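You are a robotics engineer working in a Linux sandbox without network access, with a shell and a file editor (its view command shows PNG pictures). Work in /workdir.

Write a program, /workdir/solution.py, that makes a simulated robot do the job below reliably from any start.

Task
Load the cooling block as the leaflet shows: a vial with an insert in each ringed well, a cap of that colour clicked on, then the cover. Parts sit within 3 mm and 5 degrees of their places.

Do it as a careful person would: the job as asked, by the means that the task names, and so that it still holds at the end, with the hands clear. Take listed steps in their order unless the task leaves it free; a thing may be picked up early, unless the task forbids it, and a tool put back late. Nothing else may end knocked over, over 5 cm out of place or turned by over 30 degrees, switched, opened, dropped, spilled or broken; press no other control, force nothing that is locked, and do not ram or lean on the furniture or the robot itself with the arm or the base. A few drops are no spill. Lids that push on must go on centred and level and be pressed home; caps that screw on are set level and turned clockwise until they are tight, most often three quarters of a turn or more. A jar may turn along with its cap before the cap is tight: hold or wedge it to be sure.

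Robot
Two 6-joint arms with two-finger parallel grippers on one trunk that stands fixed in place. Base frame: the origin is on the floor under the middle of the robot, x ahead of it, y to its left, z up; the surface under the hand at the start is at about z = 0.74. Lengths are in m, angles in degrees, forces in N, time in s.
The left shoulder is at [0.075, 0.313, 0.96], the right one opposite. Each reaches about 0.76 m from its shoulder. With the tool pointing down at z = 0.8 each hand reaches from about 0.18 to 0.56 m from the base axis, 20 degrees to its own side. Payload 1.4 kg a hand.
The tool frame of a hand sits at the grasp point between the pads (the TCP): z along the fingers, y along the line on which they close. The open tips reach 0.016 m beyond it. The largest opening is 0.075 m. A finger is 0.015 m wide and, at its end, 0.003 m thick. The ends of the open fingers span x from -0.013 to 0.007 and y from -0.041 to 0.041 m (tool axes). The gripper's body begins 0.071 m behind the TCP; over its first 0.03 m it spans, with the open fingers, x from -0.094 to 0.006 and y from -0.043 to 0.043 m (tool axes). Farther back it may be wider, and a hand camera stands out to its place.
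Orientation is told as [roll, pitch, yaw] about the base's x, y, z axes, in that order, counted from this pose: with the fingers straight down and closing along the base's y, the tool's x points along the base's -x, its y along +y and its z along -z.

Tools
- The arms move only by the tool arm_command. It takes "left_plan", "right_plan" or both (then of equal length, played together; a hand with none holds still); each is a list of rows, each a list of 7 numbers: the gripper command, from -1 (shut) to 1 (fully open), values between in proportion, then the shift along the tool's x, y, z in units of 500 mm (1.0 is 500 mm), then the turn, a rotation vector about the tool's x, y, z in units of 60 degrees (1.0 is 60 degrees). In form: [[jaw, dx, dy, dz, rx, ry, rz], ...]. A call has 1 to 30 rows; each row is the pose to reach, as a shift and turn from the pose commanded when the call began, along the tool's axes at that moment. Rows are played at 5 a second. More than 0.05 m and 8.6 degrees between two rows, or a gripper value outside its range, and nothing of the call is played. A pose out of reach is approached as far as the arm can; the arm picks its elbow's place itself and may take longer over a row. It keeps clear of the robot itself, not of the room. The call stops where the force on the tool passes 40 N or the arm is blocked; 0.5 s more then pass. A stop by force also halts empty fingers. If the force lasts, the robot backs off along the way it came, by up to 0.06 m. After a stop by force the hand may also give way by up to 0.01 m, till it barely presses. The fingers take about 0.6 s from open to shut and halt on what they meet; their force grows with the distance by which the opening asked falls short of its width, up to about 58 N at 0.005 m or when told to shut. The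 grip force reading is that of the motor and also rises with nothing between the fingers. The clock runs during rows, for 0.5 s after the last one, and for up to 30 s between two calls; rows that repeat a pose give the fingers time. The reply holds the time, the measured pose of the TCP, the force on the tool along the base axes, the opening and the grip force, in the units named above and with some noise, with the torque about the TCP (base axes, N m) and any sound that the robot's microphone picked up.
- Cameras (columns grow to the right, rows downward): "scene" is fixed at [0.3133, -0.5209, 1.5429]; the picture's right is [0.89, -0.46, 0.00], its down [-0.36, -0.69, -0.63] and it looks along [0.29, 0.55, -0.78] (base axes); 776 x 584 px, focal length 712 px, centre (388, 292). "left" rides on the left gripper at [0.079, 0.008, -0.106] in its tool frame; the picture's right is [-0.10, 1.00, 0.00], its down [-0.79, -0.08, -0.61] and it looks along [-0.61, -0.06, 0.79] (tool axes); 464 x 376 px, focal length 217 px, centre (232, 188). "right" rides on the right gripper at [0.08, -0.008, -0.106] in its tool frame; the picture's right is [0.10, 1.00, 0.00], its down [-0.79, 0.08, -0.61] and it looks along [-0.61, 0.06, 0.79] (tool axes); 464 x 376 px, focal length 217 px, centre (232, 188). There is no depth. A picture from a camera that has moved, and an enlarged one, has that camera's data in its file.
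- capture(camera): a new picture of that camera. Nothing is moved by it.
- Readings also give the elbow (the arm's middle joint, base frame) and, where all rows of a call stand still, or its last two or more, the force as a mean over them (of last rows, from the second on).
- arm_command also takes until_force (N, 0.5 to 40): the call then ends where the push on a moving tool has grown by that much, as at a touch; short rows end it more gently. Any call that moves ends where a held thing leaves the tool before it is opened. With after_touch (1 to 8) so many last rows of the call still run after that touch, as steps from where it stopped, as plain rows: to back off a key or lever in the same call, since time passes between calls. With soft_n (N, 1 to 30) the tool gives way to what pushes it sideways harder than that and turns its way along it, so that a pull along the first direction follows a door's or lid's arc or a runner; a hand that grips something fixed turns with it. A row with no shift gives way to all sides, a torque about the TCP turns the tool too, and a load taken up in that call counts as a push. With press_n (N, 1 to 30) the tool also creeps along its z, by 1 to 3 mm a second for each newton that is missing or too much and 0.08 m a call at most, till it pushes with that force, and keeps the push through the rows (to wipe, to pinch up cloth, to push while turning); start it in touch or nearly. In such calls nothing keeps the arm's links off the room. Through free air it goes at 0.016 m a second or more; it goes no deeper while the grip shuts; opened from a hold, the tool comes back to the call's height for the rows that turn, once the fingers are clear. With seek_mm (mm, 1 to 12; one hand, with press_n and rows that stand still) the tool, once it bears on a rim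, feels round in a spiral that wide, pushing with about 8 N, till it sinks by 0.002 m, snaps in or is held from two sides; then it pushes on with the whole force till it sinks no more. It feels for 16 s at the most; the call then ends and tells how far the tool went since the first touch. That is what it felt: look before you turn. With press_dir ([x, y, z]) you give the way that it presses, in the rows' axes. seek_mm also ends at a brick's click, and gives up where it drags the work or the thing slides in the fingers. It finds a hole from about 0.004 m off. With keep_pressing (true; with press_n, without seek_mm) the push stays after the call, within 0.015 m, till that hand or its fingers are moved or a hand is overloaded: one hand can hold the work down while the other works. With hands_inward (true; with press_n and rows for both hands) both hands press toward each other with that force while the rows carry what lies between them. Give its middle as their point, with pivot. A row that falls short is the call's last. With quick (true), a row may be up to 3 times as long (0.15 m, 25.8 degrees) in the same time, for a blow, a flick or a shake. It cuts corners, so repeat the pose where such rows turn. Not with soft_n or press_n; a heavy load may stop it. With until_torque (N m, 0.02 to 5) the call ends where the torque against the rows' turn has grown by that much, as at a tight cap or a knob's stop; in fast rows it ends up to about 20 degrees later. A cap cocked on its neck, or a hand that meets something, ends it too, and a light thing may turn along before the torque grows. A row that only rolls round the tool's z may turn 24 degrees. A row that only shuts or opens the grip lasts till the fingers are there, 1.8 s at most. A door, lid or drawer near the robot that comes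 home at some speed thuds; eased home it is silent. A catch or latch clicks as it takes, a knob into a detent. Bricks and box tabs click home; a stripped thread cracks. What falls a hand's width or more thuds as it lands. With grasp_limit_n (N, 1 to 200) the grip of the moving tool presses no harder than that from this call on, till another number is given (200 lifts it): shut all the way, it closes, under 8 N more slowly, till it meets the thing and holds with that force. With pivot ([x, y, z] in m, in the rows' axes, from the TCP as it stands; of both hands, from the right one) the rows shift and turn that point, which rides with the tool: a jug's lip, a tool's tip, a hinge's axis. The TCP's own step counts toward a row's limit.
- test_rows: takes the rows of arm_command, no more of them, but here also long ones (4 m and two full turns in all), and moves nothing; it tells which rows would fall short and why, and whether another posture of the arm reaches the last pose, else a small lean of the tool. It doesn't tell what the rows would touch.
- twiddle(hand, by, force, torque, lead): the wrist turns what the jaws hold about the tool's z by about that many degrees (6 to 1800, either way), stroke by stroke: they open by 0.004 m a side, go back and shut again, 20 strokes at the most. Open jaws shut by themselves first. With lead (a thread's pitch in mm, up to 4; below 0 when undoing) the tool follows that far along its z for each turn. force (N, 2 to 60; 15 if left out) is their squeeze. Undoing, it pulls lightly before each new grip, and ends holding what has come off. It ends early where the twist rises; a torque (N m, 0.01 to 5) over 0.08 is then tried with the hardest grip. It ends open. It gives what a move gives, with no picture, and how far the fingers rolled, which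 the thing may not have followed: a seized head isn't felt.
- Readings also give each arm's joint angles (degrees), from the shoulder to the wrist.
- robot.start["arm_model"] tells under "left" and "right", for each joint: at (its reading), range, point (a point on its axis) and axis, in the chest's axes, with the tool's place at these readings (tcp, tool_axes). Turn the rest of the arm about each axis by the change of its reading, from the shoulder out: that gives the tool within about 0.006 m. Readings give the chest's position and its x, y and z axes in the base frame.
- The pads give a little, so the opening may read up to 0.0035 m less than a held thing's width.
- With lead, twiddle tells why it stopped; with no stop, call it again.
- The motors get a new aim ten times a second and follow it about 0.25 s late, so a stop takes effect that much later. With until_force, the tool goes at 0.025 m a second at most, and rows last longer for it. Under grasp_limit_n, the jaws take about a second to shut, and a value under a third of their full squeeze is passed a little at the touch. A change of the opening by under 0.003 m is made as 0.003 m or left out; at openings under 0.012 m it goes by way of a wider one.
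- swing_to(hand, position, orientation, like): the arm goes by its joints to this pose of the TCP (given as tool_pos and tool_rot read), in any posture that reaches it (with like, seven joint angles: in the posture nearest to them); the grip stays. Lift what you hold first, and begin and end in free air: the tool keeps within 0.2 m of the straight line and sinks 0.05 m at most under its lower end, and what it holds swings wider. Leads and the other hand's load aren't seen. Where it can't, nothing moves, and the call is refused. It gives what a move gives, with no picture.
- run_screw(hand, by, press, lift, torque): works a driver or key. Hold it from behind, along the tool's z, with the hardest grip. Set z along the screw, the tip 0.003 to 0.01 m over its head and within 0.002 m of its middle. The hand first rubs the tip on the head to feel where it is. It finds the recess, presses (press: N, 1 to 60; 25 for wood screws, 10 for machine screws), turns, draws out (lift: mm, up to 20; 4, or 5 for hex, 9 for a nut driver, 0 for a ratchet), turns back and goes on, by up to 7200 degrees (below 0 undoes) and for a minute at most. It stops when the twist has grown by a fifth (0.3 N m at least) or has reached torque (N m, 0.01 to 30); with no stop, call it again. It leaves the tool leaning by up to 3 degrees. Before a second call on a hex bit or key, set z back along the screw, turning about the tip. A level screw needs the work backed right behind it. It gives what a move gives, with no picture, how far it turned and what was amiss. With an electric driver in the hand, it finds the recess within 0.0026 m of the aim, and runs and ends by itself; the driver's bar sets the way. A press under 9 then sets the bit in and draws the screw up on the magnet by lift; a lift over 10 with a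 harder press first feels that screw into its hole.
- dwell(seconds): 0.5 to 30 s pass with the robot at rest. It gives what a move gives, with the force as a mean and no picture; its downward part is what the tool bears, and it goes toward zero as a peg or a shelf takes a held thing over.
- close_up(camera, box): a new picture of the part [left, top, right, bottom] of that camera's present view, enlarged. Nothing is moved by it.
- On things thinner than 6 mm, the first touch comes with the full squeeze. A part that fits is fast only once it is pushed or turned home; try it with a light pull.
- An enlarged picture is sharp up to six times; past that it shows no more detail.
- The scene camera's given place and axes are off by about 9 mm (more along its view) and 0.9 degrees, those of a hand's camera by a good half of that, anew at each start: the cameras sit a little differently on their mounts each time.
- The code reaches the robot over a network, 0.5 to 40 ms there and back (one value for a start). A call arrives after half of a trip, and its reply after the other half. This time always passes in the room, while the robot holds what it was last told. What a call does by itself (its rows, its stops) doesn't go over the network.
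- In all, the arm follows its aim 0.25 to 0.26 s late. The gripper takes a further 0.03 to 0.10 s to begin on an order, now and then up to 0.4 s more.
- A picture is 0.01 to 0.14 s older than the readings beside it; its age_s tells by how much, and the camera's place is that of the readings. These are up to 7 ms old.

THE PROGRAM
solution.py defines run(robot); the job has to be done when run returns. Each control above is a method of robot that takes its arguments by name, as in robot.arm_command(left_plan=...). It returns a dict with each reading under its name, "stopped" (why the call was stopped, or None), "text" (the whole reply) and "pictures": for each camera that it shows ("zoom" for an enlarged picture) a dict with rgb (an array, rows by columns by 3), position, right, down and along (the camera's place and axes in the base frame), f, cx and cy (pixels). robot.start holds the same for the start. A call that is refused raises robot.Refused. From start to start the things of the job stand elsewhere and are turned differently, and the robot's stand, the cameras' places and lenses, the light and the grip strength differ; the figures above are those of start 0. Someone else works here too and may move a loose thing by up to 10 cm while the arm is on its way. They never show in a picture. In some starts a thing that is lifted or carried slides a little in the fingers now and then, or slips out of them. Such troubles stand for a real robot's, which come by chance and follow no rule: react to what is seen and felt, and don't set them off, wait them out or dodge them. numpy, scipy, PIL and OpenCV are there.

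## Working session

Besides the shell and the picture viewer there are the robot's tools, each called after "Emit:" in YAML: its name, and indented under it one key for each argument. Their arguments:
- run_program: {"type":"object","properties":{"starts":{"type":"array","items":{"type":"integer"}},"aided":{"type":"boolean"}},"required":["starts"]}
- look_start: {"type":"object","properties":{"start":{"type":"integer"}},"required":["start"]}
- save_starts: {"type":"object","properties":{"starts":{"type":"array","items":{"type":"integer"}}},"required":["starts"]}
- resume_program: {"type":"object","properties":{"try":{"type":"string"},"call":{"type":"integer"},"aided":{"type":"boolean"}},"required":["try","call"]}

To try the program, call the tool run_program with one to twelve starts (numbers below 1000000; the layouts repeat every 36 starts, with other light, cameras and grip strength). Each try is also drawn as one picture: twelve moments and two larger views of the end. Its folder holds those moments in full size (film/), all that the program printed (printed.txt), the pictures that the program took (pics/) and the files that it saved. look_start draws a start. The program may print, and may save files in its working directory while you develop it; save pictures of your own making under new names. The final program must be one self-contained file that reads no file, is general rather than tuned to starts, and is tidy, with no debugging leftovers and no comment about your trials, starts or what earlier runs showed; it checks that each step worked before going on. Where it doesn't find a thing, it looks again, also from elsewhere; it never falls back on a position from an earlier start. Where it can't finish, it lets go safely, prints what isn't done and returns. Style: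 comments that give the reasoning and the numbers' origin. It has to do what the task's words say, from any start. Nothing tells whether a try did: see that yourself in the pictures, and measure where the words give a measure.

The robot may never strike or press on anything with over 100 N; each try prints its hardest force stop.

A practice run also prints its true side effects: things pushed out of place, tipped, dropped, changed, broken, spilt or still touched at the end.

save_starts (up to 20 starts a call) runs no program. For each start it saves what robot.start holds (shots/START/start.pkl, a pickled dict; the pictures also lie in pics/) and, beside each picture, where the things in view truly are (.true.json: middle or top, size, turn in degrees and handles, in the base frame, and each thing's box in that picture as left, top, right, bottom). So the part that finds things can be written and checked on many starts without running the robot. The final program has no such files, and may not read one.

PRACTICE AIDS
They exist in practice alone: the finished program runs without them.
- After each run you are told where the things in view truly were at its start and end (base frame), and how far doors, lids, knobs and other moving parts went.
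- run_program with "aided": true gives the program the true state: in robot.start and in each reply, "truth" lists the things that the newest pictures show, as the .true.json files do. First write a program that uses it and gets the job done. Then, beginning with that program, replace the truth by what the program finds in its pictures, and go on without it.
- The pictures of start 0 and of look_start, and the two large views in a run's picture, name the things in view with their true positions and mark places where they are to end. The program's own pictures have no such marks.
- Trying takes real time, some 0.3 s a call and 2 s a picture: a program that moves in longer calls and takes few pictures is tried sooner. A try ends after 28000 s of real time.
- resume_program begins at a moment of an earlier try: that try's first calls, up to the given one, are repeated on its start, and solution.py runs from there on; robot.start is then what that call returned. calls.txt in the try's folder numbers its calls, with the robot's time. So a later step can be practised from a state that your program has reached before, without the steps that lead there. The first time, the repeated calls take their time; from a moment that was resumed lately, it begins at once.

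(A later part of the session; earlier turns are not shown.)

Emit:
run_program:
  starts: [288,290,291,294,296,297,299,300]
  aided: true

```text
start 288: the program ran to its end; ended at 1101 s after 761 calls; force stops 0; side effects: none; picture: runs/035_start288/film.png
truly, at the start (base frame, m): amber vial middle [0.581, 0.2, 0.77], turned -91.0 degrees; vial insert middle [0.537, 0.2, 0.768], turned -91.0 degrees; amber vial middle [0.581, 0.155, 0.77], turned -91.0 degrees; vial insert middle [0.537, 0.155, 0.768], turned -91.0 degrees; amber vial middle [0.56, 0.124, 0.77], turned 93.0 degrees; vial insert middle [0.536, 0.11, 0.768], turned -91.0 degrees; clear block cover middle [0.538, -0.216, 0.781], turned 4.0 degrees; red snap cap middle [0.503, 0.091, 0.752], turned 25.0 degrees; yellow snap cap middle [0.497, 0.201, 0.752], turned -91.0 degrees; green snap cap middle [0.497, 0.156, 0.752], turned -91.0 degrees; vial board middle [0.545, 0.155, 0.752], turned -91.0 degrees; vial cooling block middle [0.54, -0.06, 0.753], turned -90.0 degrees; cover board middle [0.482, -0.276, 0.744], turned -95.0 degrees; yellow duster middle [0.658, 0.346, 0.757], its own corners [[0.551, 0.416, 0.741], [0.555, 0.313, 0.741], [0.747, 0.337, 0.741], [0.698, 0.455, 0.741]], 33% lying open
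truly, at the end (base frame, m): amber vial middle [0.55, -0.051, 0.77], turned -107.0 degrees; vial insert middle [0.51, -0.091, 0.771], turned -106.0 degrees; amber vial middle [0.51, -0.01, 0.77], turned 180.0 degrees; vial insert middle [0.51, -0.01, 0.771], turned -88.0 degrees; amber vial middle [0.51, -0.091, 0.77], turned 104.0 degrees; vial insert middle [0.55, -0.051, 0.771], turned -117.0 degrees; clear block cover middle [0.541, -0.06, 0.783], turned 90.0 degrees; red snap cap middle [0.51, -0.01, 0.79], turned 26.0 degrees; yellow snap cap middle [0.55, -0.051, 0.79], turned -107.0 degrees; green snap cap middle [0.51, -0.091, 0.79], turned -154.0 degrees; cover board middle [0.482, -0.276, 0.744], turned -95.0 degrees; vial board middle [0.546, 0.156, 0.752], turned -90.0 degrees; yellow duster middle [0.658, 0.346, 0.757], its own corners [[0.551, 0.416, 0.741], [0.555, 0.313, 0.741], [0.747, 0.337, 0.741], [0.698, 0.455, 0.741]], 33% lying open; vial cooling block middle [0.54, -0.06, 0.753], turned -90.0 degrees
fakes 6 {1: ('drop', 0.53), 5: ('drop', 0.63), 7: ('drop', 0.69), 9: ('drop', 0.9)}
the vial in the green well: FAKE: the held thing left the tool
the insert in the red well: FAKE: the held thing left the tool
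the green cap: FAKE: the held thing left the tool
the green cap: it isn't where it was
the green cap: the left arm was stopped: row 9 (row 9: joint 4 at its end (1 is at the shoulder); short by 0.008 m and 0.0 degrees)
the cover: FAKE: the held thing left the tool
done 757 661

start 290: the program ran to its end; ended at 795 s after 592 calls; force stops 0; side effects: none; picture: runs/035_start290/film.png
truly, at the start (base frame, m): amber vial middle [0.526, 0.185, 0.77], turned -90.0 degrees; vial insert middle [0.482, 0.185, 0.768], turned -90.0 degrees; amber vial middle [0.526, 0.14, 0.77], turned -90.0 degrees; vial insert middle [0.482, 0.14, 0.768], turned -90.0 degrees; amber vial middle [0.549, 0.09, 0.77], turned -107.0 degrees; vial insert middle [0.482, 0.095, 0.768], turned -90.0 degrees; clear block cover middle [0.5, -0.263, 0.783], turned -175.0 degrees; red snap cap middle [0.442, 0.095, 0.752], turned -90.0 degrees; yellow snap cap middle [0.442, 0.185, 0.752], turned -90.0 degrees; green snap cap middle [0.442, 0.14, 0.752], turned -90.0 degrees; vial cooling block middle [0.49, -0.06, 0.753], turned -90.0 degrees; cover board middle [0.48, -0.252, 0.744], turned -89.0 degrees; vial board middle [0.49, 0.14, 0.752], turned -90.0 degrees; vial set leaflet middle [0.71, -0.087, 0.873], turned -91.0 degrees
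truly, at the end (base frame, m): amber vial middle [0.46, -0.01, 0.77], turned -3.0 degrees; vial insert middle [0.46, -0.01, 0.771], turned -105.0 degrees; amber vial middle [0.46, -0.09, 0.77], turned -108.0 degrees; vial insert middle [0.5, -0.05, 0.771], turned -103.0 degrees; amber vial middle [0.5, -0.05, 0.77], turned -117.0 degrees; vial insert middle [0.46, -0.09, 0.771], turned -101.0 degrees; clear block cover middle [0.491, -0.06, 0.783], turned -90.0 degrees; red snap cap middle [0.46, -0.01, 0.79], turned -76.0 degrees; yellow snap cap middle [0.5, -0.05, 0.79], turned -107.0 degrees; green snap cap middle [0.46, -0.09, 0.79], turned -111.0 degrees; cover board middle [0.48, -0.252, 0.744], turned -89.0 degrees; vial board middle [0.491, 0.14, 0.752], turned -90.0 degrees; yellow duster middle [0.608, 0.346, 0.757], its own corners [[0.501, 0.416, 0.741], [0.505, 0.313, 0.741], [0.697, 0.337, 0.741], [0.648, 0.455, 0.741]], 33% lying open; vial cooling block middle [0.49, -0.06, 0.753], turned -90.0 degrees; vial set leaflet middle [0.71, -0.087, 0.873], turned -91.0 degrees
fakes 3 {1: ('drop', 0.52), 5: ('drop', 0.31), 8: ('drop', 0.48), 9: ('drop', 0.63)}
the vial in the green well: FAKE: the held thing left the tool
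the insert in the red well: FAKE: the held thing left the tool
the red cap: FAKE: the held thing left the tool
the cover: FAKE: the held thing left the tool
done 588 503

start 291: the program ran to its end; ended at 1049 s after 708 calls; force stops 0; side effects: none; picture: runs/035_start291/film.png
truly, at the start (base frame, m): amber vial middle [0.546, 0.15, 0.77], turned 127.0 degrees; vial insert middle [0.482, 0.135, 0.768], turned -90.0 degrees; amber vial middle [0.526, 0.09, 0.77], turned -90.0 degrees; vial insert middle [0.482, 0.09, 0.768], turned -90.0 degrees; amber vial middle [0.547, 0.038, 0.77], turned -101.0 degrees; vial insert middle [0.482, 0.045, 0.768], turned -90.0 degrees; clear block cover middle [0.518, -0.344, 0.781], turned 125.0 degrees; red snap cap middle [0.432, 0.033, 0.752], turned 123.0 degrees; yellow snap cap middle [0.442, 0.135, 0.752], turned -90.0 degrees; green snap cap middle [0.442, 0.09, 0.752], turned -90.0 degrees; vial cooling block middle [0.49, -0.11, 0.753], turned -90.0 degrees; cover board middle [0.442, -0.326, 0.744], turned -67.0 degrees; vial board middle [0.49, 0.09, 0.752], turned -90.0 degrees; yellow duster middle [0.608, 0.296, 0.757], its own corners [[0.501, 0.366, 0.741], [0.505, 0.263, 0.741], [0.697, 0.287, 0.741], [0.648, 0.405, 0.741]], 33% lying open
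truly, at the end (base frame, m): amber vial middle [0.46, -0.141, 0.77], turned 101.0 degrees; vial insert middle [0.46, -0.06, 0.771], turned 11.0 degrees; amber vial middle [0.46, -0.06, 0.77], turned -101.0 degrees; vial insert middle [0.46, -0.14, 0.771], turned -103.0 degrees; amber vial middle [0.5, -0.1, 0.77], turned -108.0 degrees; vial insert middle [0.5, -0.099, 0.771], turned -95.0 degrees; clear block cover middle [0.491, -0.11, 0.783], turned 90.0 degrees; red snap cap middle [0.46, -0.06, 0.79], turned 156.0 degrees; yellow snap cap middle [0.5, -0.1, 0.79], turned -142.0 degrees; green snap cap middle [0.46, -0.141, 0.79], turned -104.0 degrees; cover board middle [0.442, -0.326, 0.744], turned -67.0 degrees; yellow duster middle [0.608, 0.296, 0.757], its own corners [[0.501, 0.366, 0.741], [0.505, 0.263, 0.741], [0.697, 0.287, 0.741], [0.648, 0.405, 0.741]], 33% lying open; vial cooling block middle [0.49, -0.11, 0.753], turned -90.0 degrees; vial board middle [0.49, 0.09, 0.752], turned -90.0 degrees
fakes 4 {2: ('drop', 0.45), 5: ('drop', 0.95), 8: ('drop', 0.59), 9: ('drop', 0.77)}
the vial in the red well: FAKE: the held thing left the tool
the insert in the red well: FAKE: the held thing left the tool
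the yellow cap: the left arm was stopped: row 8 (row 8: joint 4 at its end (1 is at the shoulder); short by 0.005 m and 0.0 degrees)
the yellow cap: the left arm was stopped: row 3 (row 3: joint 4 at its end (1 is at the shoulder); short by 0.006 m and 0.0 degrees)
the red cap: FAKE: the held thing left the tool
the cover: FAKE: the held thing left the tool
done 704 624

start 294: the program ran to its end; ended at 253 s after 191 calls; force stops 0; side effects: wv vial0 is still touched; picture: runs/035_start294/film.png
truly, at the start (base frame, m): amber vial middle [0.594, 0.292, 0.77], turned -48.0 degrees; vial insert middle [0.529, 0.278, 0.768], turned -95.0 degrees; amber vial middle [0.569, 0.23, 0.77], turned -95.0 degrees; vial insert middle [0.526, 0.234, 0.768], turned -95.0 degrees; amber vial middle [0.566, 0.185, 0.77], turned -95.0 degrees; vial insert middle [0.522, 0.189, 0.768], turned -95.0 degrees; clear block cover middle [0.523, -0.183, 0.783], turned -111.0 degrees; red snap cap middle [0.482, 0.192, 0.752], turned -95.0 degrees; yellow snap cap middle [0.496, 0.298, 0.752], turned 145.0 degrees; green snap cap middle [0.486, 0.237, 0.752], turned -95.0 degrees; vial board middle [0.534, 0.233, 0.752], turned -95.0 degrees; cover board middle [0.505, -0.165, 0.744], turned -66.0 degrees; vial cooling block middle [0.54, 0.04, 0.753], turned -90.0 degrees
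truly, at the end (base frame, m): amber vial middle [0.358, 0.333, 0.948], turned -90.0 degrees; vial insert middle [0.529, 0.278, 0.768], turned -95.0 degrees; amber vial middle [0.55, 0.05, 0.77], turned -109.0 degrees; vial insert middle [0.525, 0.234, 0.768], turned -95.0 degrees; amber vial middle [0.51, 0.01, 0.77], turned -110.0 degrees; vial insert middle [0.522, 0.189, 0.768], turned -95.0 degrees; clear block cover middle [0.523, -0.183, 0.783], turned -111.0 degrees; red snap cap middle [0.482, 0.192, 0.752], turned -95.0 degrees; yellow snap cap middle [0.496, 0.298, 0.752], turned 145.0 degrees; green snap cap middle [0.486, 0.237, 0.752], turned -95.0 degrees; vial board middle [0.533, 0.233, 0.752], turned -95.0 degrees; cover board middle [0.505, -0.165, 0.744], turned -66.0 degrees; yellow duster middle [0.658, 0.446, 0.757], its own corners [[0.551, 0.516, 0.741], [0.555, 0.413, 0.741], [0.747, 0.437, 0.741], [0.698, 0.555, 0.741]], 33% lying open; vial cooling block middle [0.54, 0.04, 0.753], turned -90.0 degrees
fakes 2 {0: ('drop', 0.75), 3: ('drop', 0.55), 8: ('drop', 0.73), 9: ('drop', 0.98)}
the vial in the yellow well: FAKE: the held thing left the tool
the vial in the red well: the left arm was stopped: row 14 (row 14: joint 4 at its end (1 is at the shoulder); short by 0.004 m and 3.0 degrees)
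the vial in the red well: as it is held it can't be put in
the vial in the red well: the left arm was stopped: row 8 (row 8: joint 4 at its end (1 is at the shoulder); short by 0.006 m and 6.0 degrees)
the vial in the red well: as it is held it can't be put in
the vial in the red well: the left arm was stopped: row 6 (row 6: joint 4 at its end (1 is at the shoulder); short by 0.008 m and 6.0 degrees)
the vial in the red well: as it is held it can't be put in
the vial in the red well: the left arm was stopped: row 4 (row 4: joint 4 at its end (1 is at the shoulder); short by 0.003 m and 3.0 degrees)
the vial in the red well: as it is held it can't be put in
Traceback (most recent call last):
  File "/workdir/dev.py", line 43, in run
    dump(job,r,k); job.log('#### step',k,step[0],round(time.time()-t0)); job.complete(*step)
                                                                         ~~~~~~~~~~~~^^^^^^^
  File "/workdir/dev.py", line 111, in comp
    return complete(self,name,kind,colour)
  File "/workdir/core.py", line 2346, in complete
    raise Trouble(f"{attempt + 1} attempts failed")
core.Trouble: 8 attempts failed

clearing the left hand: the left arm was stopped: row 5 (row 5: joint 4 at its end (1 is at the shoulder); short by 0.005 m and 6.0 degrees)

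start 296: the program ran to its end; ended at 826 s after 591 calls; force stops 0; side effects: none; picture: runs/035_start296/film.png
truly, at the start (base frame, m): amber vial middle [0.523, 0.247, 0.77], turned -81.0 degrees; vial insert middle [0.48, 0.241, 0.768], turned -81.0 degrees; amber vial middle [0.53, 0.203, 0.77], turned -81.0 degrees; vial insert middle [0.487, 0.196, 0.768], turned -81.0 degrees; amber vial middle [0.537, 0.159, 0.77], turned -81.0 degrees; vial insert middle [0.494, 0.152, 0.768], turned -81.0 degrees; clear block cover middle [0.5, -0.166, 0.782], turned -95.0 degrees; red snap cap middle [0.454, 0.145, 0.752], turned -81.0 degrees; yellow snap cap middle [0.44, 0.234, 0.752], turned -81.0 degrees; green snap cap middle [0.447, 0.19, 0.752], turned -81.0 degrees; vial cooling block middle [0.49, -0.01, 0.753], turned -90.0 degrees; cover board middle [0.474, -0.212, 0.744], turned -97.0 degrees; vial board middle [0.495, 0.197, 0.752], turned -81.0 degrees
truly, at the end (base frame, m): amber vial middle [0.46, -0.04, 0.77], turned -109.0 degrees; vial insert middle [0.46, -0.04, 0.771], turned -109.0 degrees; amber vial middle [0.46, 0.04, 0.77], turned 3.0 degrees; vial insert middle [0.5, 0.0, 0.771], turned -99.0 degrees; amber vial middle [0.5, 0.0, 0.77], turned -95.0 degrees; vial insert middle [0.46, 0.04, 0.771], turned -91.0 degrees; clear block cover middle [0.49, -0.01, 0.783], turned -90.0 degrees; red snap cap middle [0.46, 0.04, 0.79], turned -88.0 degrees; yellow snap cap middle [0.5, 0.0, 0.79], turned -33.0 degrees; green snap cap middle [0.46, -0.04, 0.79], turned -102.0 degrees; cover board middle [0.473, -0.212, 0.744], turned -96.0 degrees; vial board middle [0.495, 0.197, 0.752], turned -81.0 degrees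; yellow duster middle [0.608, 0.396, 0.757], its own corners [[0.501, 0.466, 0.741], [0.505, 0.363, 0.741], [0.697, 0.387, 0.741], [0.648, 0.505, 0.741]], 33% lying open; vial cooling block middle [0.49, -0.01, 0.753], turned -90.0 degrees
fakes 0 {2: ('drop', 0.87), 3: ('drop', 0.19), 6: ('drop', 0.7), 9: ('drop', 0.8)}
the vial in the red well: FAKE: the held thing left the tool
the vial in the red well: there is no way to take it
the insert in the yellow well: FAKE: the held thing left the tool
the yellow cap: FAKE: the held thing left the tool
the cover: FAKE: the held thing left the tool
done 587 554

start 297: the program ran to its end; ended at 877 s after 627 calls; force stops 0; side effects: none; picture: runs/035_start297/film.png
truly, at the start (base frame, m): amber vial middle [0.578, 0.228, 0.77], turned -94.0 degrees; vial insert middle [0.534, 0.232, 0.768], turned -94.0 degrees; amber vial middle [0.575, 0.183, 0.77], turned -94.0 degrees; vial insert middle [0.531, 0.187, 0.768], turned -94.0 degrees; amber vial middle [0.571, 0.138, 0.77], turned -94.0 degrees; vial insert middle [0.527, 0.142, 0.768], turned -94.0 degrees; clear block cover middle [0.524, -0.208, 0.783], turned 84.0 degrees; red snap cap middle [0.487, 0.145, 0.752], turned -94.0 degrees; yellow snap cap middle [0.507, 0.225, 0.752], turned 83.0 degrees; green snap cap middle [0.491, 0.19, 0.752], turned -94.0 degrees; vial board middle [0.539, 0.186, 0.752], turned -94.0 degrees; vial cooling block middle [0.54, -0.01, 0.753], turned -90.0 degrees; cover board middle [0.562, -0.194, 0.744], turned -88.0 degrees; yellow duster middle [0.658, 0.396, 0.757], its own corners [[0.551, 0.466, 0.741], [0.555, 0.363, 0.741], [0.747, 0.387, 0.741], [0.698, 0.505, 0.741]], 33% lying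 open
truly, at the end (base frame, m): amber vial middle [0.51, 0.04, 0.77], turned -108.0 degrees; vial insert middle [0.51, -0.04, 0.771], turned -128.0 degrees; amber vial middle [0.51, -0.04, 0.77], turned -108.0 degrees; vial insert middle [0.51, 0.041, 0.771], turned -103.0 degrees; amber vial middle [0.55, 0.0, 0.77], turned -108.0 degrees; vial insert middle [0.55, 0.0, 0.771], turned -106.0 degrees; clear block cover middle [0.541, -0.011, 0.783], turned 90.0 degrees; red snap cap middle [0.51, 0.04, 0.79], turned -97.0 degrees; yellow snap cap middle [0.55, 0.0, 0.79], turned -108.0 degrees; green snap cap middle [0.51, -0.04, 0.79], turned -106.0 degrees; vial board middle [0.54, 0.186, 0.752], turned -95.0 degrees; cover board middle [0.562, -0.194, 0.744], turned -88.0 degrees; yellow duster middle [0.658, 0.396, 0.757], its own corners [[0.551, 0.466, 0.741], [0.555, 0.363, 0.741], [0.747, 0.387, 0.741], [0.698, 0.505, 0.741]], 33% lying open; vial cooling block middle [0.54, -0.01, 0.753], turned -90.0 degrees
fakes 5 {2: ('drop', 0.21), 5: ('drop', 0.33), 6: ('drop', 0.92), 9: ('drop', 0.76)}
the vial in the red well: FAKE: the held thing left the tool
the insert in the red well: FAKE: the held thing left the tool
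the yellow cap: FAKE: the held thing left the tool
the yellow cap: it isn't where it was
the cover: FAKE: the held thing left the tool
done 623 532

start 299: the program ran to its end; ended at 1185 s after 850 calls; force stops 0; side effects: none; picture: runs/035_start299/film.png
truly, at the start (base frame, m): amber vial middle [0.53, 0.14, 0.77], turned -87.0 degrees; vial insert middle [0.486, 0.138, 0.768], turned -87.0 degrees; amber vial middle [0.513, 0.092, 0.77], turned 92.0 degrees; vial insert middle [0.489, 0.093, 0.768], turned -87.0 degrees; amber vial middle [0.515, 0.051, 0.77], turned -90.0 degrees; vial insert middle [0.492, 0.048, 0.768], turned -87.0 degrees; clear block cover middle [0.527, -0.278, 0.782], turned -107.0 degrees; red snap cap middle [0.452, 0.046, 0.752], turned -87.0 degrees; yellow snap cap middle [0.446, 0.135, 0.752], turned -87.0 degrees; green snap cap middle [0.449, 0.091, 0.752], turned -87.0 degrees; vial cooling block middle [0.49, -0.11, 0.753], turned -90.0 degrees; cover board middle [0.479, -0.316, 0.744], turned -82.0 degrees; vial board middle [0.497, 0.093, 0.752], turned -87.0 degrees; vial set leaflet middle [0.74, -0.125, 0.873], turned -94.0 degrees
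truly, at the end (base frame, m): amber vial middle [0.46, -0.06, 0.77], turned -77.0 degrees; vial insert middle [0.46, -0.06, 0.771], turned -140.0 degrees; amber vial middle [0.5, -0.1, 0.77], turned 65.0 degrees; vial insert middle [0.459, -0.141, 0.771], turned -102.0 degrees; amber vial middle [0.46, -0.14, 0.77], turned -136.0 degrees; vial insert middle [0.5, -0.1, 0.771], turned -106.0 degrees; clear block cover middle [0.527, -0.278, 0.782], turned -107.0 degrees; red snap cap middle [0.451, 0.046, 0.752], turned -87.0 degrees; yellow snap cap middle [0.493, 0.028, 0.752], turned 100.0 degrees; green snap cap middle [0.449, 0.091, 0.752], turned -87.0 degrees; cover board middle [0.479, -0.316, 0.744], turned -82.0 degrees; yellow duster middle [0.608, 0.296, 0.757], its own corners [[0.501, 0.366, 0.741], [0.505, 0.263, 0.741], [0.697, 0.287, 0.741], [0.648, 0.405, 0.741]], 33% lying open; vial cooling block middle [0.49, -0.11, 0.753], turned -90.0 degrees; vial board middle [0.497, 0.093, 0.752], turned -87.0 degrees; vial set leaflet middle [0.74, -0.125, 0.873], turned -94.0 degrees
fakes 1 {0: ('drop', 0.13), 5: ('drop', 0.41), 6: ('drop', 0.75), 9: ('drop', 0.67)}
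the vial in the yellow well: FAKE: the held thing left the tool
the vial in the red well: it isn't where it was
the vial in the red well: it isn't where it was
the vial in the red well: it isn't where it was
the vial in the red well: it isn't where it was
the insert in the red well: FAKE: the held thing left the tool
the yellow cap: FAKE: the held thing left the tool
the yellow cap: there is no way to take it
the yellow cap: the jaws didn't close on it
the yellow cap: no yellow cap was found
the yellow cap: it isn't where it was
the yellow cap: it isn't where it was
the yellow cap: no yellow cap was found
the yellow cap: it isn't where it was
Traceback (most recent call last):
  File "/workdir/dev.py", line 43, in run
    dump(job,r,k); job.log('#### step',k,step[0],round(time.time()-t0)); job.complete(*step)
                                                                         ~~~~~~~~~~~~^^^^^^^
  File "/workdir/dev.py", line 111, in comp
    return complete(self,name,kind,colour)
  File "/workdir/core.py", line 2346, in complete
    raise Trouble(f"{attempt + 1} attempts failed")
core.Trouble: 8 attempts failed

start 300: the program ran to its end; ended at 733 s after 487 calls; force stops 0; side effects: none; picture: runs/035_start300/film.png
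truly, at the start (base frame, m): amber vial middle [0.517, 0.178, 0.77], turned -79.0 degrees; vial insert middle [0.474, 0.169, 0.768], turned -79.0 degrees; amber vial middle [0.526, 0.134, 0.77], turned -79.0 degrees; vial insert middle [0.483, 0.125, 0.768], turned -79.0 degrees; amber vial middle [0.535, 0.089, 0.77], turned -79.0 degrees; vial insert middle [0.492, 0.081, 0.768], turned -79.0 degrees; clear block cover middle [0.462, -0.309, 0.782], turned -142.0 degrees; red snap cap middle [0.452, 0.073, 0.752], turned -79.0 degrees; yellow snap cap middle [0.435, 0.162, 0.752], turned -79.0 degrees; green snap cap middle [0.444, 0.117, 0.752], turned -79.0 degrees; vial board middle [0.491, 0.127, 0.752], turned -79.0 degrees; vial cooling block middle [0.49, -0.06, 0.753], turned -90.0 degrees; cover board middle [0.519, -0.264, 0.744], turned -96.0 degrees; yellow duster middle [0.608, 0.346, 0.757], its own corners [[0.501, 0.416, 0.741], [0.505, 0.313, 0.741], [0.697, 0.337, 0.741], [0.648, 0.455, 0.741]], 33% lying open; vial set leaflet middle [0.726, -0.057, 0.873], turned -93.0 degrees
truly, at the end (base frame, m): amber vial middle [0.46, -0.09, 0.77], turned -104.0 degrees; vial insert middle [0.474, 0.169, 0.768], turned -79.0 degrees; amber vial middle [0.323, 0.141, 0.747], turned 144.0 degrees; vial insert middle [0.483, 0.125, 0.768], turned -79.0 degrees; amber vial middle [0.5, -0.05, 0.77], turned -89.0 degrees; vial insert middle [0.492, 0.081, 0.768], turned -79.0 degrees; clear block cover middle [0.462, -0.309, 0.782], turned -142.0 degrees; red snap cap middle [0.452, 0.074, 0.752], turned -79.0 degrees; yellow snap cap middle [0.435, 0.162, 0.752], turned -79.0 degrees; green snap cap middle [0.444, 0.118, 0.752], turned -79.0 degrees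; cover board middle [0.519, -0.264, 0.744], turned -96.0 degrees; yellow duster middle [0.608, 0.346, 0.757], its own corners [[0.501, 0.416, 0.741], [0.505, 0.313, 0.741], [0.697, 0.337, 0.741], [0.648, 0.455, 0.741]], 33% lying open; vial board middle [0.491, 0.127, 0.752], turned -79.0 degrees; vial cooling block middle [0.49, -0.06, 0.753], turned -90.0 degrees
fakes 7 {1: ('drop', 0.92), 3: ('drop', 0.71), 7: ('drop', 0.88), 9: ('drop', 0.61)}
the vial in the green well: FAKE: the held thing left the tool
the vial in the red well: it isn't where it was
the vial in the red well: it isn't where it was
the vial in the red well: it isn't where it was
the vial in the red well: it isn't where it was
the vial in the red well: it isn't where it was
the vial in the red well: it isn't where it was
the vial in the red well: there is no way to take it
the vial in the red well: it isn't where it was
Traceback (most recent call last):
  File "/workdir/dev.py", line 43, in run
    dump(job,r,k); job.log('#### step',k,step[0],round(time.time()-t0)); job.complete(*step)
                                                                         ~~~~~~~~~~~~^^^^^^^
  File "/workdir/dev.py", line 111, in comp
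    return complete(self,name,kind,colour)
  File "/workdir/core.py", line 2346, in complete
    raise Trouble(f"{attempt + 1} attempts failed")
core.Trouble: 8 attempts failed
```

```bash
cd /workdir && ls && wc -l src/*.py
```

```text
__pycache__
an1.py
an10.py
an2.py
an3.py
an4.py
an5.py
an6.py
an7.py
an8.py
an9.py
build.sh
core.py
dev.py
e1.py
e2.py
e3.py
e4.py
e5.py
e6.py
e7.py
e8.py
e9.py
ed.py
exp1.py
exp2.py
exp3.py
exp4.py
exp5.py
exp6.py
final.py
fingers.pkl
harness.py
kin.py
lg.py
listing.py
load2.py
load6.py
mkset.py
mont.py
pics
pnp8.pkl
rp.py
runs
sf.py
shots
solution.py
solution_dev.py
solution_fake.py
solution_safe1.py
src
src_ctx6
src_ctx7
src_proto
start0
stats.py
t1.py
t10.py
t11.py
t12.py
t13.py
t14.py
t15.py
t16.py
t17.py
t18.py
t19.py
t2.py
t20.py
t21.py
t22.py
t23.py
t24.py
t25.py
t26.py
t27.py
t28.py
t29.py
t3.py
t30.py
t31.py
t32.py
t33.py
t34.py
t35.py
t36.py
t37.py
t38.py
t39.py
t4.py
t40.py
t41.py
t42.py
t43.py
t44.py
t45.py
t46.py
t47.py
t48.py
t49.py
t5.py
t50.py
t51.py
t52.py
t53.py
t6.py
t7.py
t8.py
t9.py
unused.py
v
viz.py
   144 src/a_geometry.py
   120 src/b_view.py
   137 src/c_block.py
    97 src/d_outline.py
    63 src/e_hand.py
   324 src/f_arm.py
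   197 src/g_parts.py
   317 src/h_bench.py
   120 src/h_cover.py
   167 src/i_grasps.py
   314 src/j_lookout.py
   404 src/k_job.py
  2404 total
```

```bash
cd /workdir && cat src/f_arm.py
```

```text
# ---------------------------------------------------------------- an arm and its camera

JOINTS = [0, 1, 3, 4, 5, 6]  # the third of the seven readings belongs to no joint
ELBOW, STRAIGHT = 2, 14 * DEG  # its place among the joints, and its reading with the arm stretched
JOINT_LAG = np.array([0.2, 0.4, 0.27, 0.2, 0.27, 0.2]) * DEG  # by which friction stops each short of its aim
JOINT_STIFFNESS = np.array([80, 80, 80, 10, 10, 10])  # N m per radian, from the torque read while pressing
FULL_OPENING = 75 * MM
CLEAR_Z = TABLE_Z + 72 * MM  # loads cross the bench this high: 15 mm over a capped vial
KNOB_CLEAR_Z = TABLE_Z + 92 * MM  # and the hands this high, 10 mm over the cover's knob
TRUNK_X, FOLDED = 0.17, 148 * DEG  # the robot keeps the hand in front of this, and the elbow's reading below that
PICTURE_SIZE = np.array([464, 376])
OPEN_HAND = hand_points(FULL_OPENING)[::3]


def wrist_of(tool):
    return apply(tool, np.array([-0.044, 0.0, -0.24]))


class Chain:
    """The arm's nominal kinematics, from the model that the robot gives."""

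    def __init__(self, model, chest):
        self.home = np.radians(model["at"])[JOINTS]
        self.limits = np.radians(model["range"])[JOINTS]
        self.points = np.array(model["point"])[JOINTS] + chest
        self.axes = unit(np.array(model["axis"])[JOINTS])
        self.home_pose = pose(nearest_rotation(np.array(model["tool_axes"]).T), model["tcp"] + chest)

    def forward(self, q):
        """The tool's pose, and its Jacobian, at these joint angles."""
        R, p = np.eye(3), np.zeros(3)
        axes, points = np.zeros((6, 3)), np.zeros((6, 3))
        for i in range(6):
            axes[i], points[i] = R @ self.axes[i], R @ self.points[i] + p
            R = R @ turn(self.axes[i] * (q[i] - self.home[i]))
            p = points[i] - R @ self.points[i]
        T = pose(R, p) @ self.home_pose
        return T, np.r_[np.cross(axes, T[:3, 3] - points).T, axes.T]

    def solve(self, T, q, forward=None):
        """Joint angles near q that give the pose T, or None."""
        q = np.array(q, float)
        for _ in range(25):
            at, J = (forward or self.forward)(q)
            error = difference(T, at)
            if np.abs(error).max() < 1e-5:
                return q
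            step = np.linalg.solve(J.T @ J + 1e-6 * np.eye(6), J.T @ error)
            q += step * min(1.0, 0.4 / np.abs(step).max())
            q[ELBOW] = max(q[ELBOW], STRAIGHT + 2 * DEG)  # keeps the elbow up
        return None


class Arm:
    """One arm, moved in true coordinates.

    The readings miss the truth by up to 2 cm and several degrees, but smoothly. Every picture
    of the block or the board tells where the camera truly was; joint offsets and gains, and
    the camera's seat, are fitted to these sightings.
    """

    # Spread of: joint offsets, joint gains, the camera's seat (shift, turn), and the shift
    # and yaw of the frame that the block's pose is given in.
    ERROR_SPREAD = np.r_[[0.035] * 6, [0.012] * 6, [0.005] * 3, [0.008] * 3, 0.025, 0.025, 0.002, 0.1]

    def __init__(self, robot, side):
        self.robot, self.side = robot, side
        start = robot.start
        self.chain = Chain(start["arm_model"][side], np.array(start["chest position"]))
        self.shoulder = self.chain.points[0]
        picture = start["pictures"][side]
        self.f, self.cast = picture["f"], np.ones(3)
        self.mount = inverse(self.chain.home_pose) @ camera_pose(picture)  # camera on the tool, as read
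        self.seat = self.mount.copy()  # the same, as the fingers show it
        self.errors = np.zeros(len(self.ERROR_SPREAD))
        self.bias = np.eye(4)  # what the last picture showed beyond the model, such as the joints' play
        self.sightings = []
        self.aim = self.chain.home_pose  # the pose last commanded, in the readings' terms
        self.aim_known = False
        self.opening = FULL_OPENING  # as last asked for
        self.held = self.grip = None  # the thing in the hand, and its pose in the tool's axes
        self.snapped = False  # whether what it last took has snapped on
        self.q = self.chain.home
        self.note(start)

    def note(self, reply):
        """Takes in the readings of a reply; the pose refines the joints' tenths of a degree."""
        R = Rotation.from_euler("xyz", reply[self.side + "_tool_rot"], degrees=True).as_matrix()
        self.read = pose(R @ FINGERS_DOWN, reply[self.side + "_tool_pos"])
        q = np.radians(reply[self.side + "_joint angles"])[JOINTS]
        T, J = self.chain.forward(q)
        weights = 0.04 * DEG / np.repeat([0.06 * MM, 0.04 * DEG], 3)
        J, missing = J * weights[:, None], difference(self.read, T) * weights
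        self.q = q + np.linalg.solve(J.T @ J + np.eye(6), J.T @ missing)
        self.width = reply[self.side + "_width"]
        self.squeeze = reply[self.side + "_finger_force"]
        self.snapped |= "snap" in str(reply.get("heard"))
        hitch = reply.get("stopped") or next((reply[key] for key in reply if "out of reach" in key), None)
        if hitch:
            self.aim, self.aim_known = self.read, False
            raise Trouble(f"the {self.side} arm was stopped: {hitch}")

    # -- where things truly are

    def camera_at(self, q, errors=None):
        e = self.errors if errors is None else errors
        T, J = self.chain.forward(q + e[:6] + e[6:12] * (q - self.chain.home))
        return self.frame(e) @ T @ self.mount @ pose(turn(e[15:18]), e[12:15]), J

    @staticmethod
    def frame(errors):
        return nudged(np.eye(4), np.r_[errors[18:21], UP * errors[21]], np.array([0.5, 0, 0]))

    def tool_at(self, q):
        camera, J = self.camera_at(q)
        return self.bias @ camera @ inverse(self.seat), J

    @property
    def tool(self):
        return self.tool_at(self.q)[0]

    def learn(self, q, camera):
        """Refits the arm's errors with one more sighting."""
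        weights = 1 / np.r_[1, 1, 0.5, 2, 2, 2] / MM  # the play of the first joint spares the height
        others = [s for s in self.sightings if np.abs(s[0] - q).max() > 3 * DEG]
        self.sightings = others[-19:] + [(q, camera)]
        self.errors = robust_fit(
            lambda e: np.concatenate([difference(self.camera_at(q, e)[0], C) * weights for q, C in self.sightings]),
            self.errors, self.ERROR_SPREAD, 2.0 if len(self.sightings) > 3 else 5.0, rounds=6)
        self.bias = np.eye(4)

    def rebase(self):
        """Puts the sightings into the robot's own frame, as they now show it; gives that change."""
        change = inverse(self.frame(self.errors * (np.arange(22) != 20)))
        self.sightings = [(q, change @ camera) for q, camera in self.sightings]
        self.errors[[18, 19, 21]] = 0
        return change

    def trust(self, view, camera):
        """Takes this true pose of a view's camera as the arm's place until the next swing."""
        view.camera = camera
        self.bias = camera @ inverse(self.camera_at(view.q)[0])

    def joints_for(self, T, bend=25 * DEG):
        """Joint angles that truly put the tool at T; or None. All margins grow with the elbow's least bend."""
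        away = wrist_of(T) - self.shoulder
        if norm(away) > 0.56:  # the stretched arm's length
            return None
        roll = wrap(bearing(T[:3, 1]) - np.pi / 2 - bearing(away))
        sense = self.chain.axes[:, 2]
        seed = np.array([bearing(away) * sense[0], 0.7, 1.4, 0.7, np.pi / 2, roll * np.sign(sense[5])])  # elbow up
        q = self.chain.solve(T, seed, self.tool_at)
        if q is None or not STRAIGHT + bend < q[ELBOW] < FOLDED + 4 * DEG - bend / 6:
            return None
        read = self.chain.forward(q)[0]
        room = min(apply(read, OPEN_HAND)[:, 0].min(), wrist_of(read)[0]) - TRUNK_X
        low, high = self.chain.limits.T
        return q if room > 0.02 * bend - 8 * MM and np.minimum(q - low, high - q).min() > bend / 6 else None

    def reaches(self, T, bend=20 * DEG, lift=60 * MM):
        """Whether the tool can be at T, and can come down to it from this much higher."""
        return self.joints_for(T, bend) is not None and self.joints_for(shifted(T, lift * UP), bend / 2) is not None

    # -- looking

    def look(self, point, half):
        """A close-up that reaches half to either side of a point, with the camera's modelled pose."""
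        p = apply(inverse(self.tool @ self.seat), point)
        middle = PICTURE_SIZE / 2 + self.f * p[:2] / max(p[2], 0.02)
        reach = PICTURE_SIZE / 2 * np.clip(self.f * half / max(p[2], 0.02) / 232, 1 / 6, 1)
        middle = np.clip(middle, reach, PICTURE_SIZE - reach)
        box = [int(round(v)) for v in (*(middle - reach), *(middle + reach))]
        picture = self.robot.close_up(camera=self.side, box=box)["pictures"]["zoom"]
        q = self.chain.solve(camera_pose(picture) @ inverse(self.mount), self.q)
        self.q = self.q if q is None else q
        view = View(picture, self.tool @ self.seat, self.cast)
        view.q = self.q
        self.hide_hand(view, view.camera @ inverse(self.seat))
        return view

    def hide_hand(self, view, tool):
        for body in hand_bodies(self.width):
            view.hide(apply(tool, body), 0.5 * MM)

    # -- moving

    def play(self, poses, **options):
        """Sends poses, in the readings' terms, as rows."""
        jaw = float(np.clip(2 * self.opening / FULL_OPENING - 1, -1, 1))
        for first in range(0, len(poses), 30):
            steps = [inverse(self.aim) @ T for T in poses[first:first + 30]]
            rows = [[jaw, *(T[:3, 3] / 0.5).tolist(), *(rotvec(T[:3, :3]) / (60 * DEG)).tolist()] for T in steps]
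            reply = self.robot.arm_command(**{self.side + "_plan": rows}, **options)
            self.aim = self.aim @ steps[-1]
            self.note(reply)

    def aims_along(self, path):
        """Rows that lead from the present aim through these joint angles, and rest at the last."""
        poses = [self.aim]
        for q in path:
            poses += between(poses[-1], self.chain.forward(q)[0], 40 * MM)
        return poses[1:] + poses[-1:] * 2

    def nearest_joints(self, T, q):
        """Joint angles near q for T; where the arm is too short for it, for T drawn back towards the shoulder."""
        back = unit(flat(self.shoulder - wrist_of(T)))
        for distance in np.arange(0, 80, 2) * MM:
            found = self.chain.solve(shifted(T, distance * back), q, self.tool_at)
            if found is not None and found[ELBOW] > STRAIGHT + 10 * DEG:
                return found
        raise Trouble(f"the {self.side} arm can't reach {np.round(T[:3, 3], 3)}")

    def move(self, *goals, step=15 * MM, touching=False):
        """In straight lines through true poses, each joint aimed ahead by what friction holds it back."""
        first = q = self.q
        aims, start = [], self.tool
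        for goal in goals:
            path = [q]
            for T in between(start, goal, step):
                path.append(self.nearest_joints(T, path[-1]))
            way = np.clip(np.gradient(path, axis=0) * len(path) / (0.4 * JOINT_LAG), -1, 1)
            aims += list(path + way * JOINT_LAG)
            q, start = path[-1], goal
        self.play(self.aims_along(aims))
        if not touching:
            # Each call adds a little noise to the aim. A joint that has moved freely shows where its
            # aim truly lies, and the aim of one that has stuck can't be much farther off than its lag.
            moved = np.clip((self.q - first) / (0.15 * DEG), -1, 1) * way[-1]
            self.take_aim_as(aims[-1] + 0.5 * np.maximum(moved, 0) * (self.q + way[-1] * JOINT_LAG - aims[-1]))

    def take_aim_as(self, aim):
        """What lies between the joints and their aim beyond the lag, such as a load's sag, is kept for later moves."""
        self.aim = self.chain.forward(np.clip(aim, self.q - 1.3 * JOINT_LAG, self.q + 1.3 * JOINT_LAG))[0]

    def settle(self, T, across, height, tries=3):
        """Moves again till the tool is this near to T; tells whether it is."""
        for left in range(tries, -1, -1):
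            error = difference(T, self.tool)
            if norm(error[:2]) < across and abs(error[2]) < height:
                return True
            if left:
                self.move(T, step=4 * MM)
        return False

    def swing(self, T):
        """To T by the robot's own path through free air."""
        self.bias = np.eye(4)
        q = self.joints_for(T, bend=8 * DEG)
        if q is None:
            raise Trouble(f"the {self.side} arm can't reach {np.round(T[:3, 3], 3)}")
        self.swing_joints(q)

    def swing_joints(self, q):
        """Rows count from the aim, which a stop leaves unknown; a swing sets it anew."""
        aim = self.chain.forward(q)[0]
        angles = Rotation.from_matrix(aim[:3, :3] @ FINGERS_DOWN).as_euler("xyz", degrees=True)
        self.note(self.robot.swing_to(hand=self.side, position=aim[:3, 3].tolist(), orientation=angles.tolist(),
                                      like=np.degrees(np.insert(q, 2, 0.0)).tolist()))
        self.aim, self.aim_known = aim, True
        self.rest()
        self.take_aim_as(q)

    def rest(self):
        """After a long move the hand comes to rest later than its readings do."""
        self.note(self.robot.dwell(seconds=1.0))

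    def hanging(self, T):
        """The heights of the lowest points of the hand, and of its load, with the tool at T."""
        load = apply(T @ self.grip, self.held.hull())[:, 2].min() if self.held else np.inf
        return np.array([apply(T, hand_points(self.opening))[:, 2].min(), load])

    def above(self, T, heights=(KNOB_CLEAR_Z, CLEAR_Z)):
        """T, raised till neither the hand nor its load hangs below these heights."""
        return shifted(T, UP * max((heights - self.hanging(T)).max(), 0))

    def rise(self):
        """Straight up into free air."""
        T = self.above(self.tool)
        if T[2, 3] > self.tool[2, 3] + 4 * MM:
            self.move(T, step=8 * MM)

    def travel(self, T):
        """Up, and across to above T."""
        self.rise()
        if not self.aim_known:
            self.swing_joints(self.q)
        self.bias = np.eye(4)
        stops = [self.tool, T]
        q = self.joints_for(T, bend=0)
        if q is not None and np.abs(q - self.q).max() > 100 * DEG:  # the shorter turn may lead past the wrist's limit
            halfway = self.tool_at((self.q + q) / 2)[0]
            stops.insert(1, pose(halfway[:3, :3], (T[:3, 3] + self.tool[:3, 3]) / 2))
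        stops = [self.above(stop) for stop in stops]
        way = [self.above(stop) for a, b in zip(stops, stops[1:]) for stop in between(a, b, 0.1, 21 * DEG)]
        self.move(*way, step=35 * MM)
        self.rest()

    def set_jaws(self, opening, rows=3, **options):
        self.opening = opening
        self.play([self.aim] * rows, **options)

    @property
    def gripping(self):
        """Whether something keeps the jaws from closing as far as they were told; empty, they read under 1 N."""
        return self.width > self.opening + 0.8 * MM and self.squeeze > 3

    def push(self, q, point, forces):
        """Pushes straight down at a point with these forces in turn, while the joints stay at q.

        The joints are springs, the wrist's far softer than the shoulder's. An aim simply set
        lower would tip the hand and push sideways; so each joint is aimed by its own torque.
        """
        T, J = self.tool_at(q)
        torque = J.T @ np.r_[-UP, np.cross(point - T[:3, 3], -UP)]
        self.play(self.aims_along([q + force * torque / JOINT_STIFFNESS for force in forces]))

    def touch_down(self, T):
        """Lowers the hand to T and on till something holds it up; then takes the push off."""
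        for beyond in (4 * MM, 8 * MM, 12 * MM):
            self.move(shifted(T, -beyond * UP), step=2.5 * MM, touching=True)
            if self.tool[2, 3] > T[2, 3] - beyond + 2.5 * MM:
                break
        self.push(self.q, T[:3, 3], [1])
```

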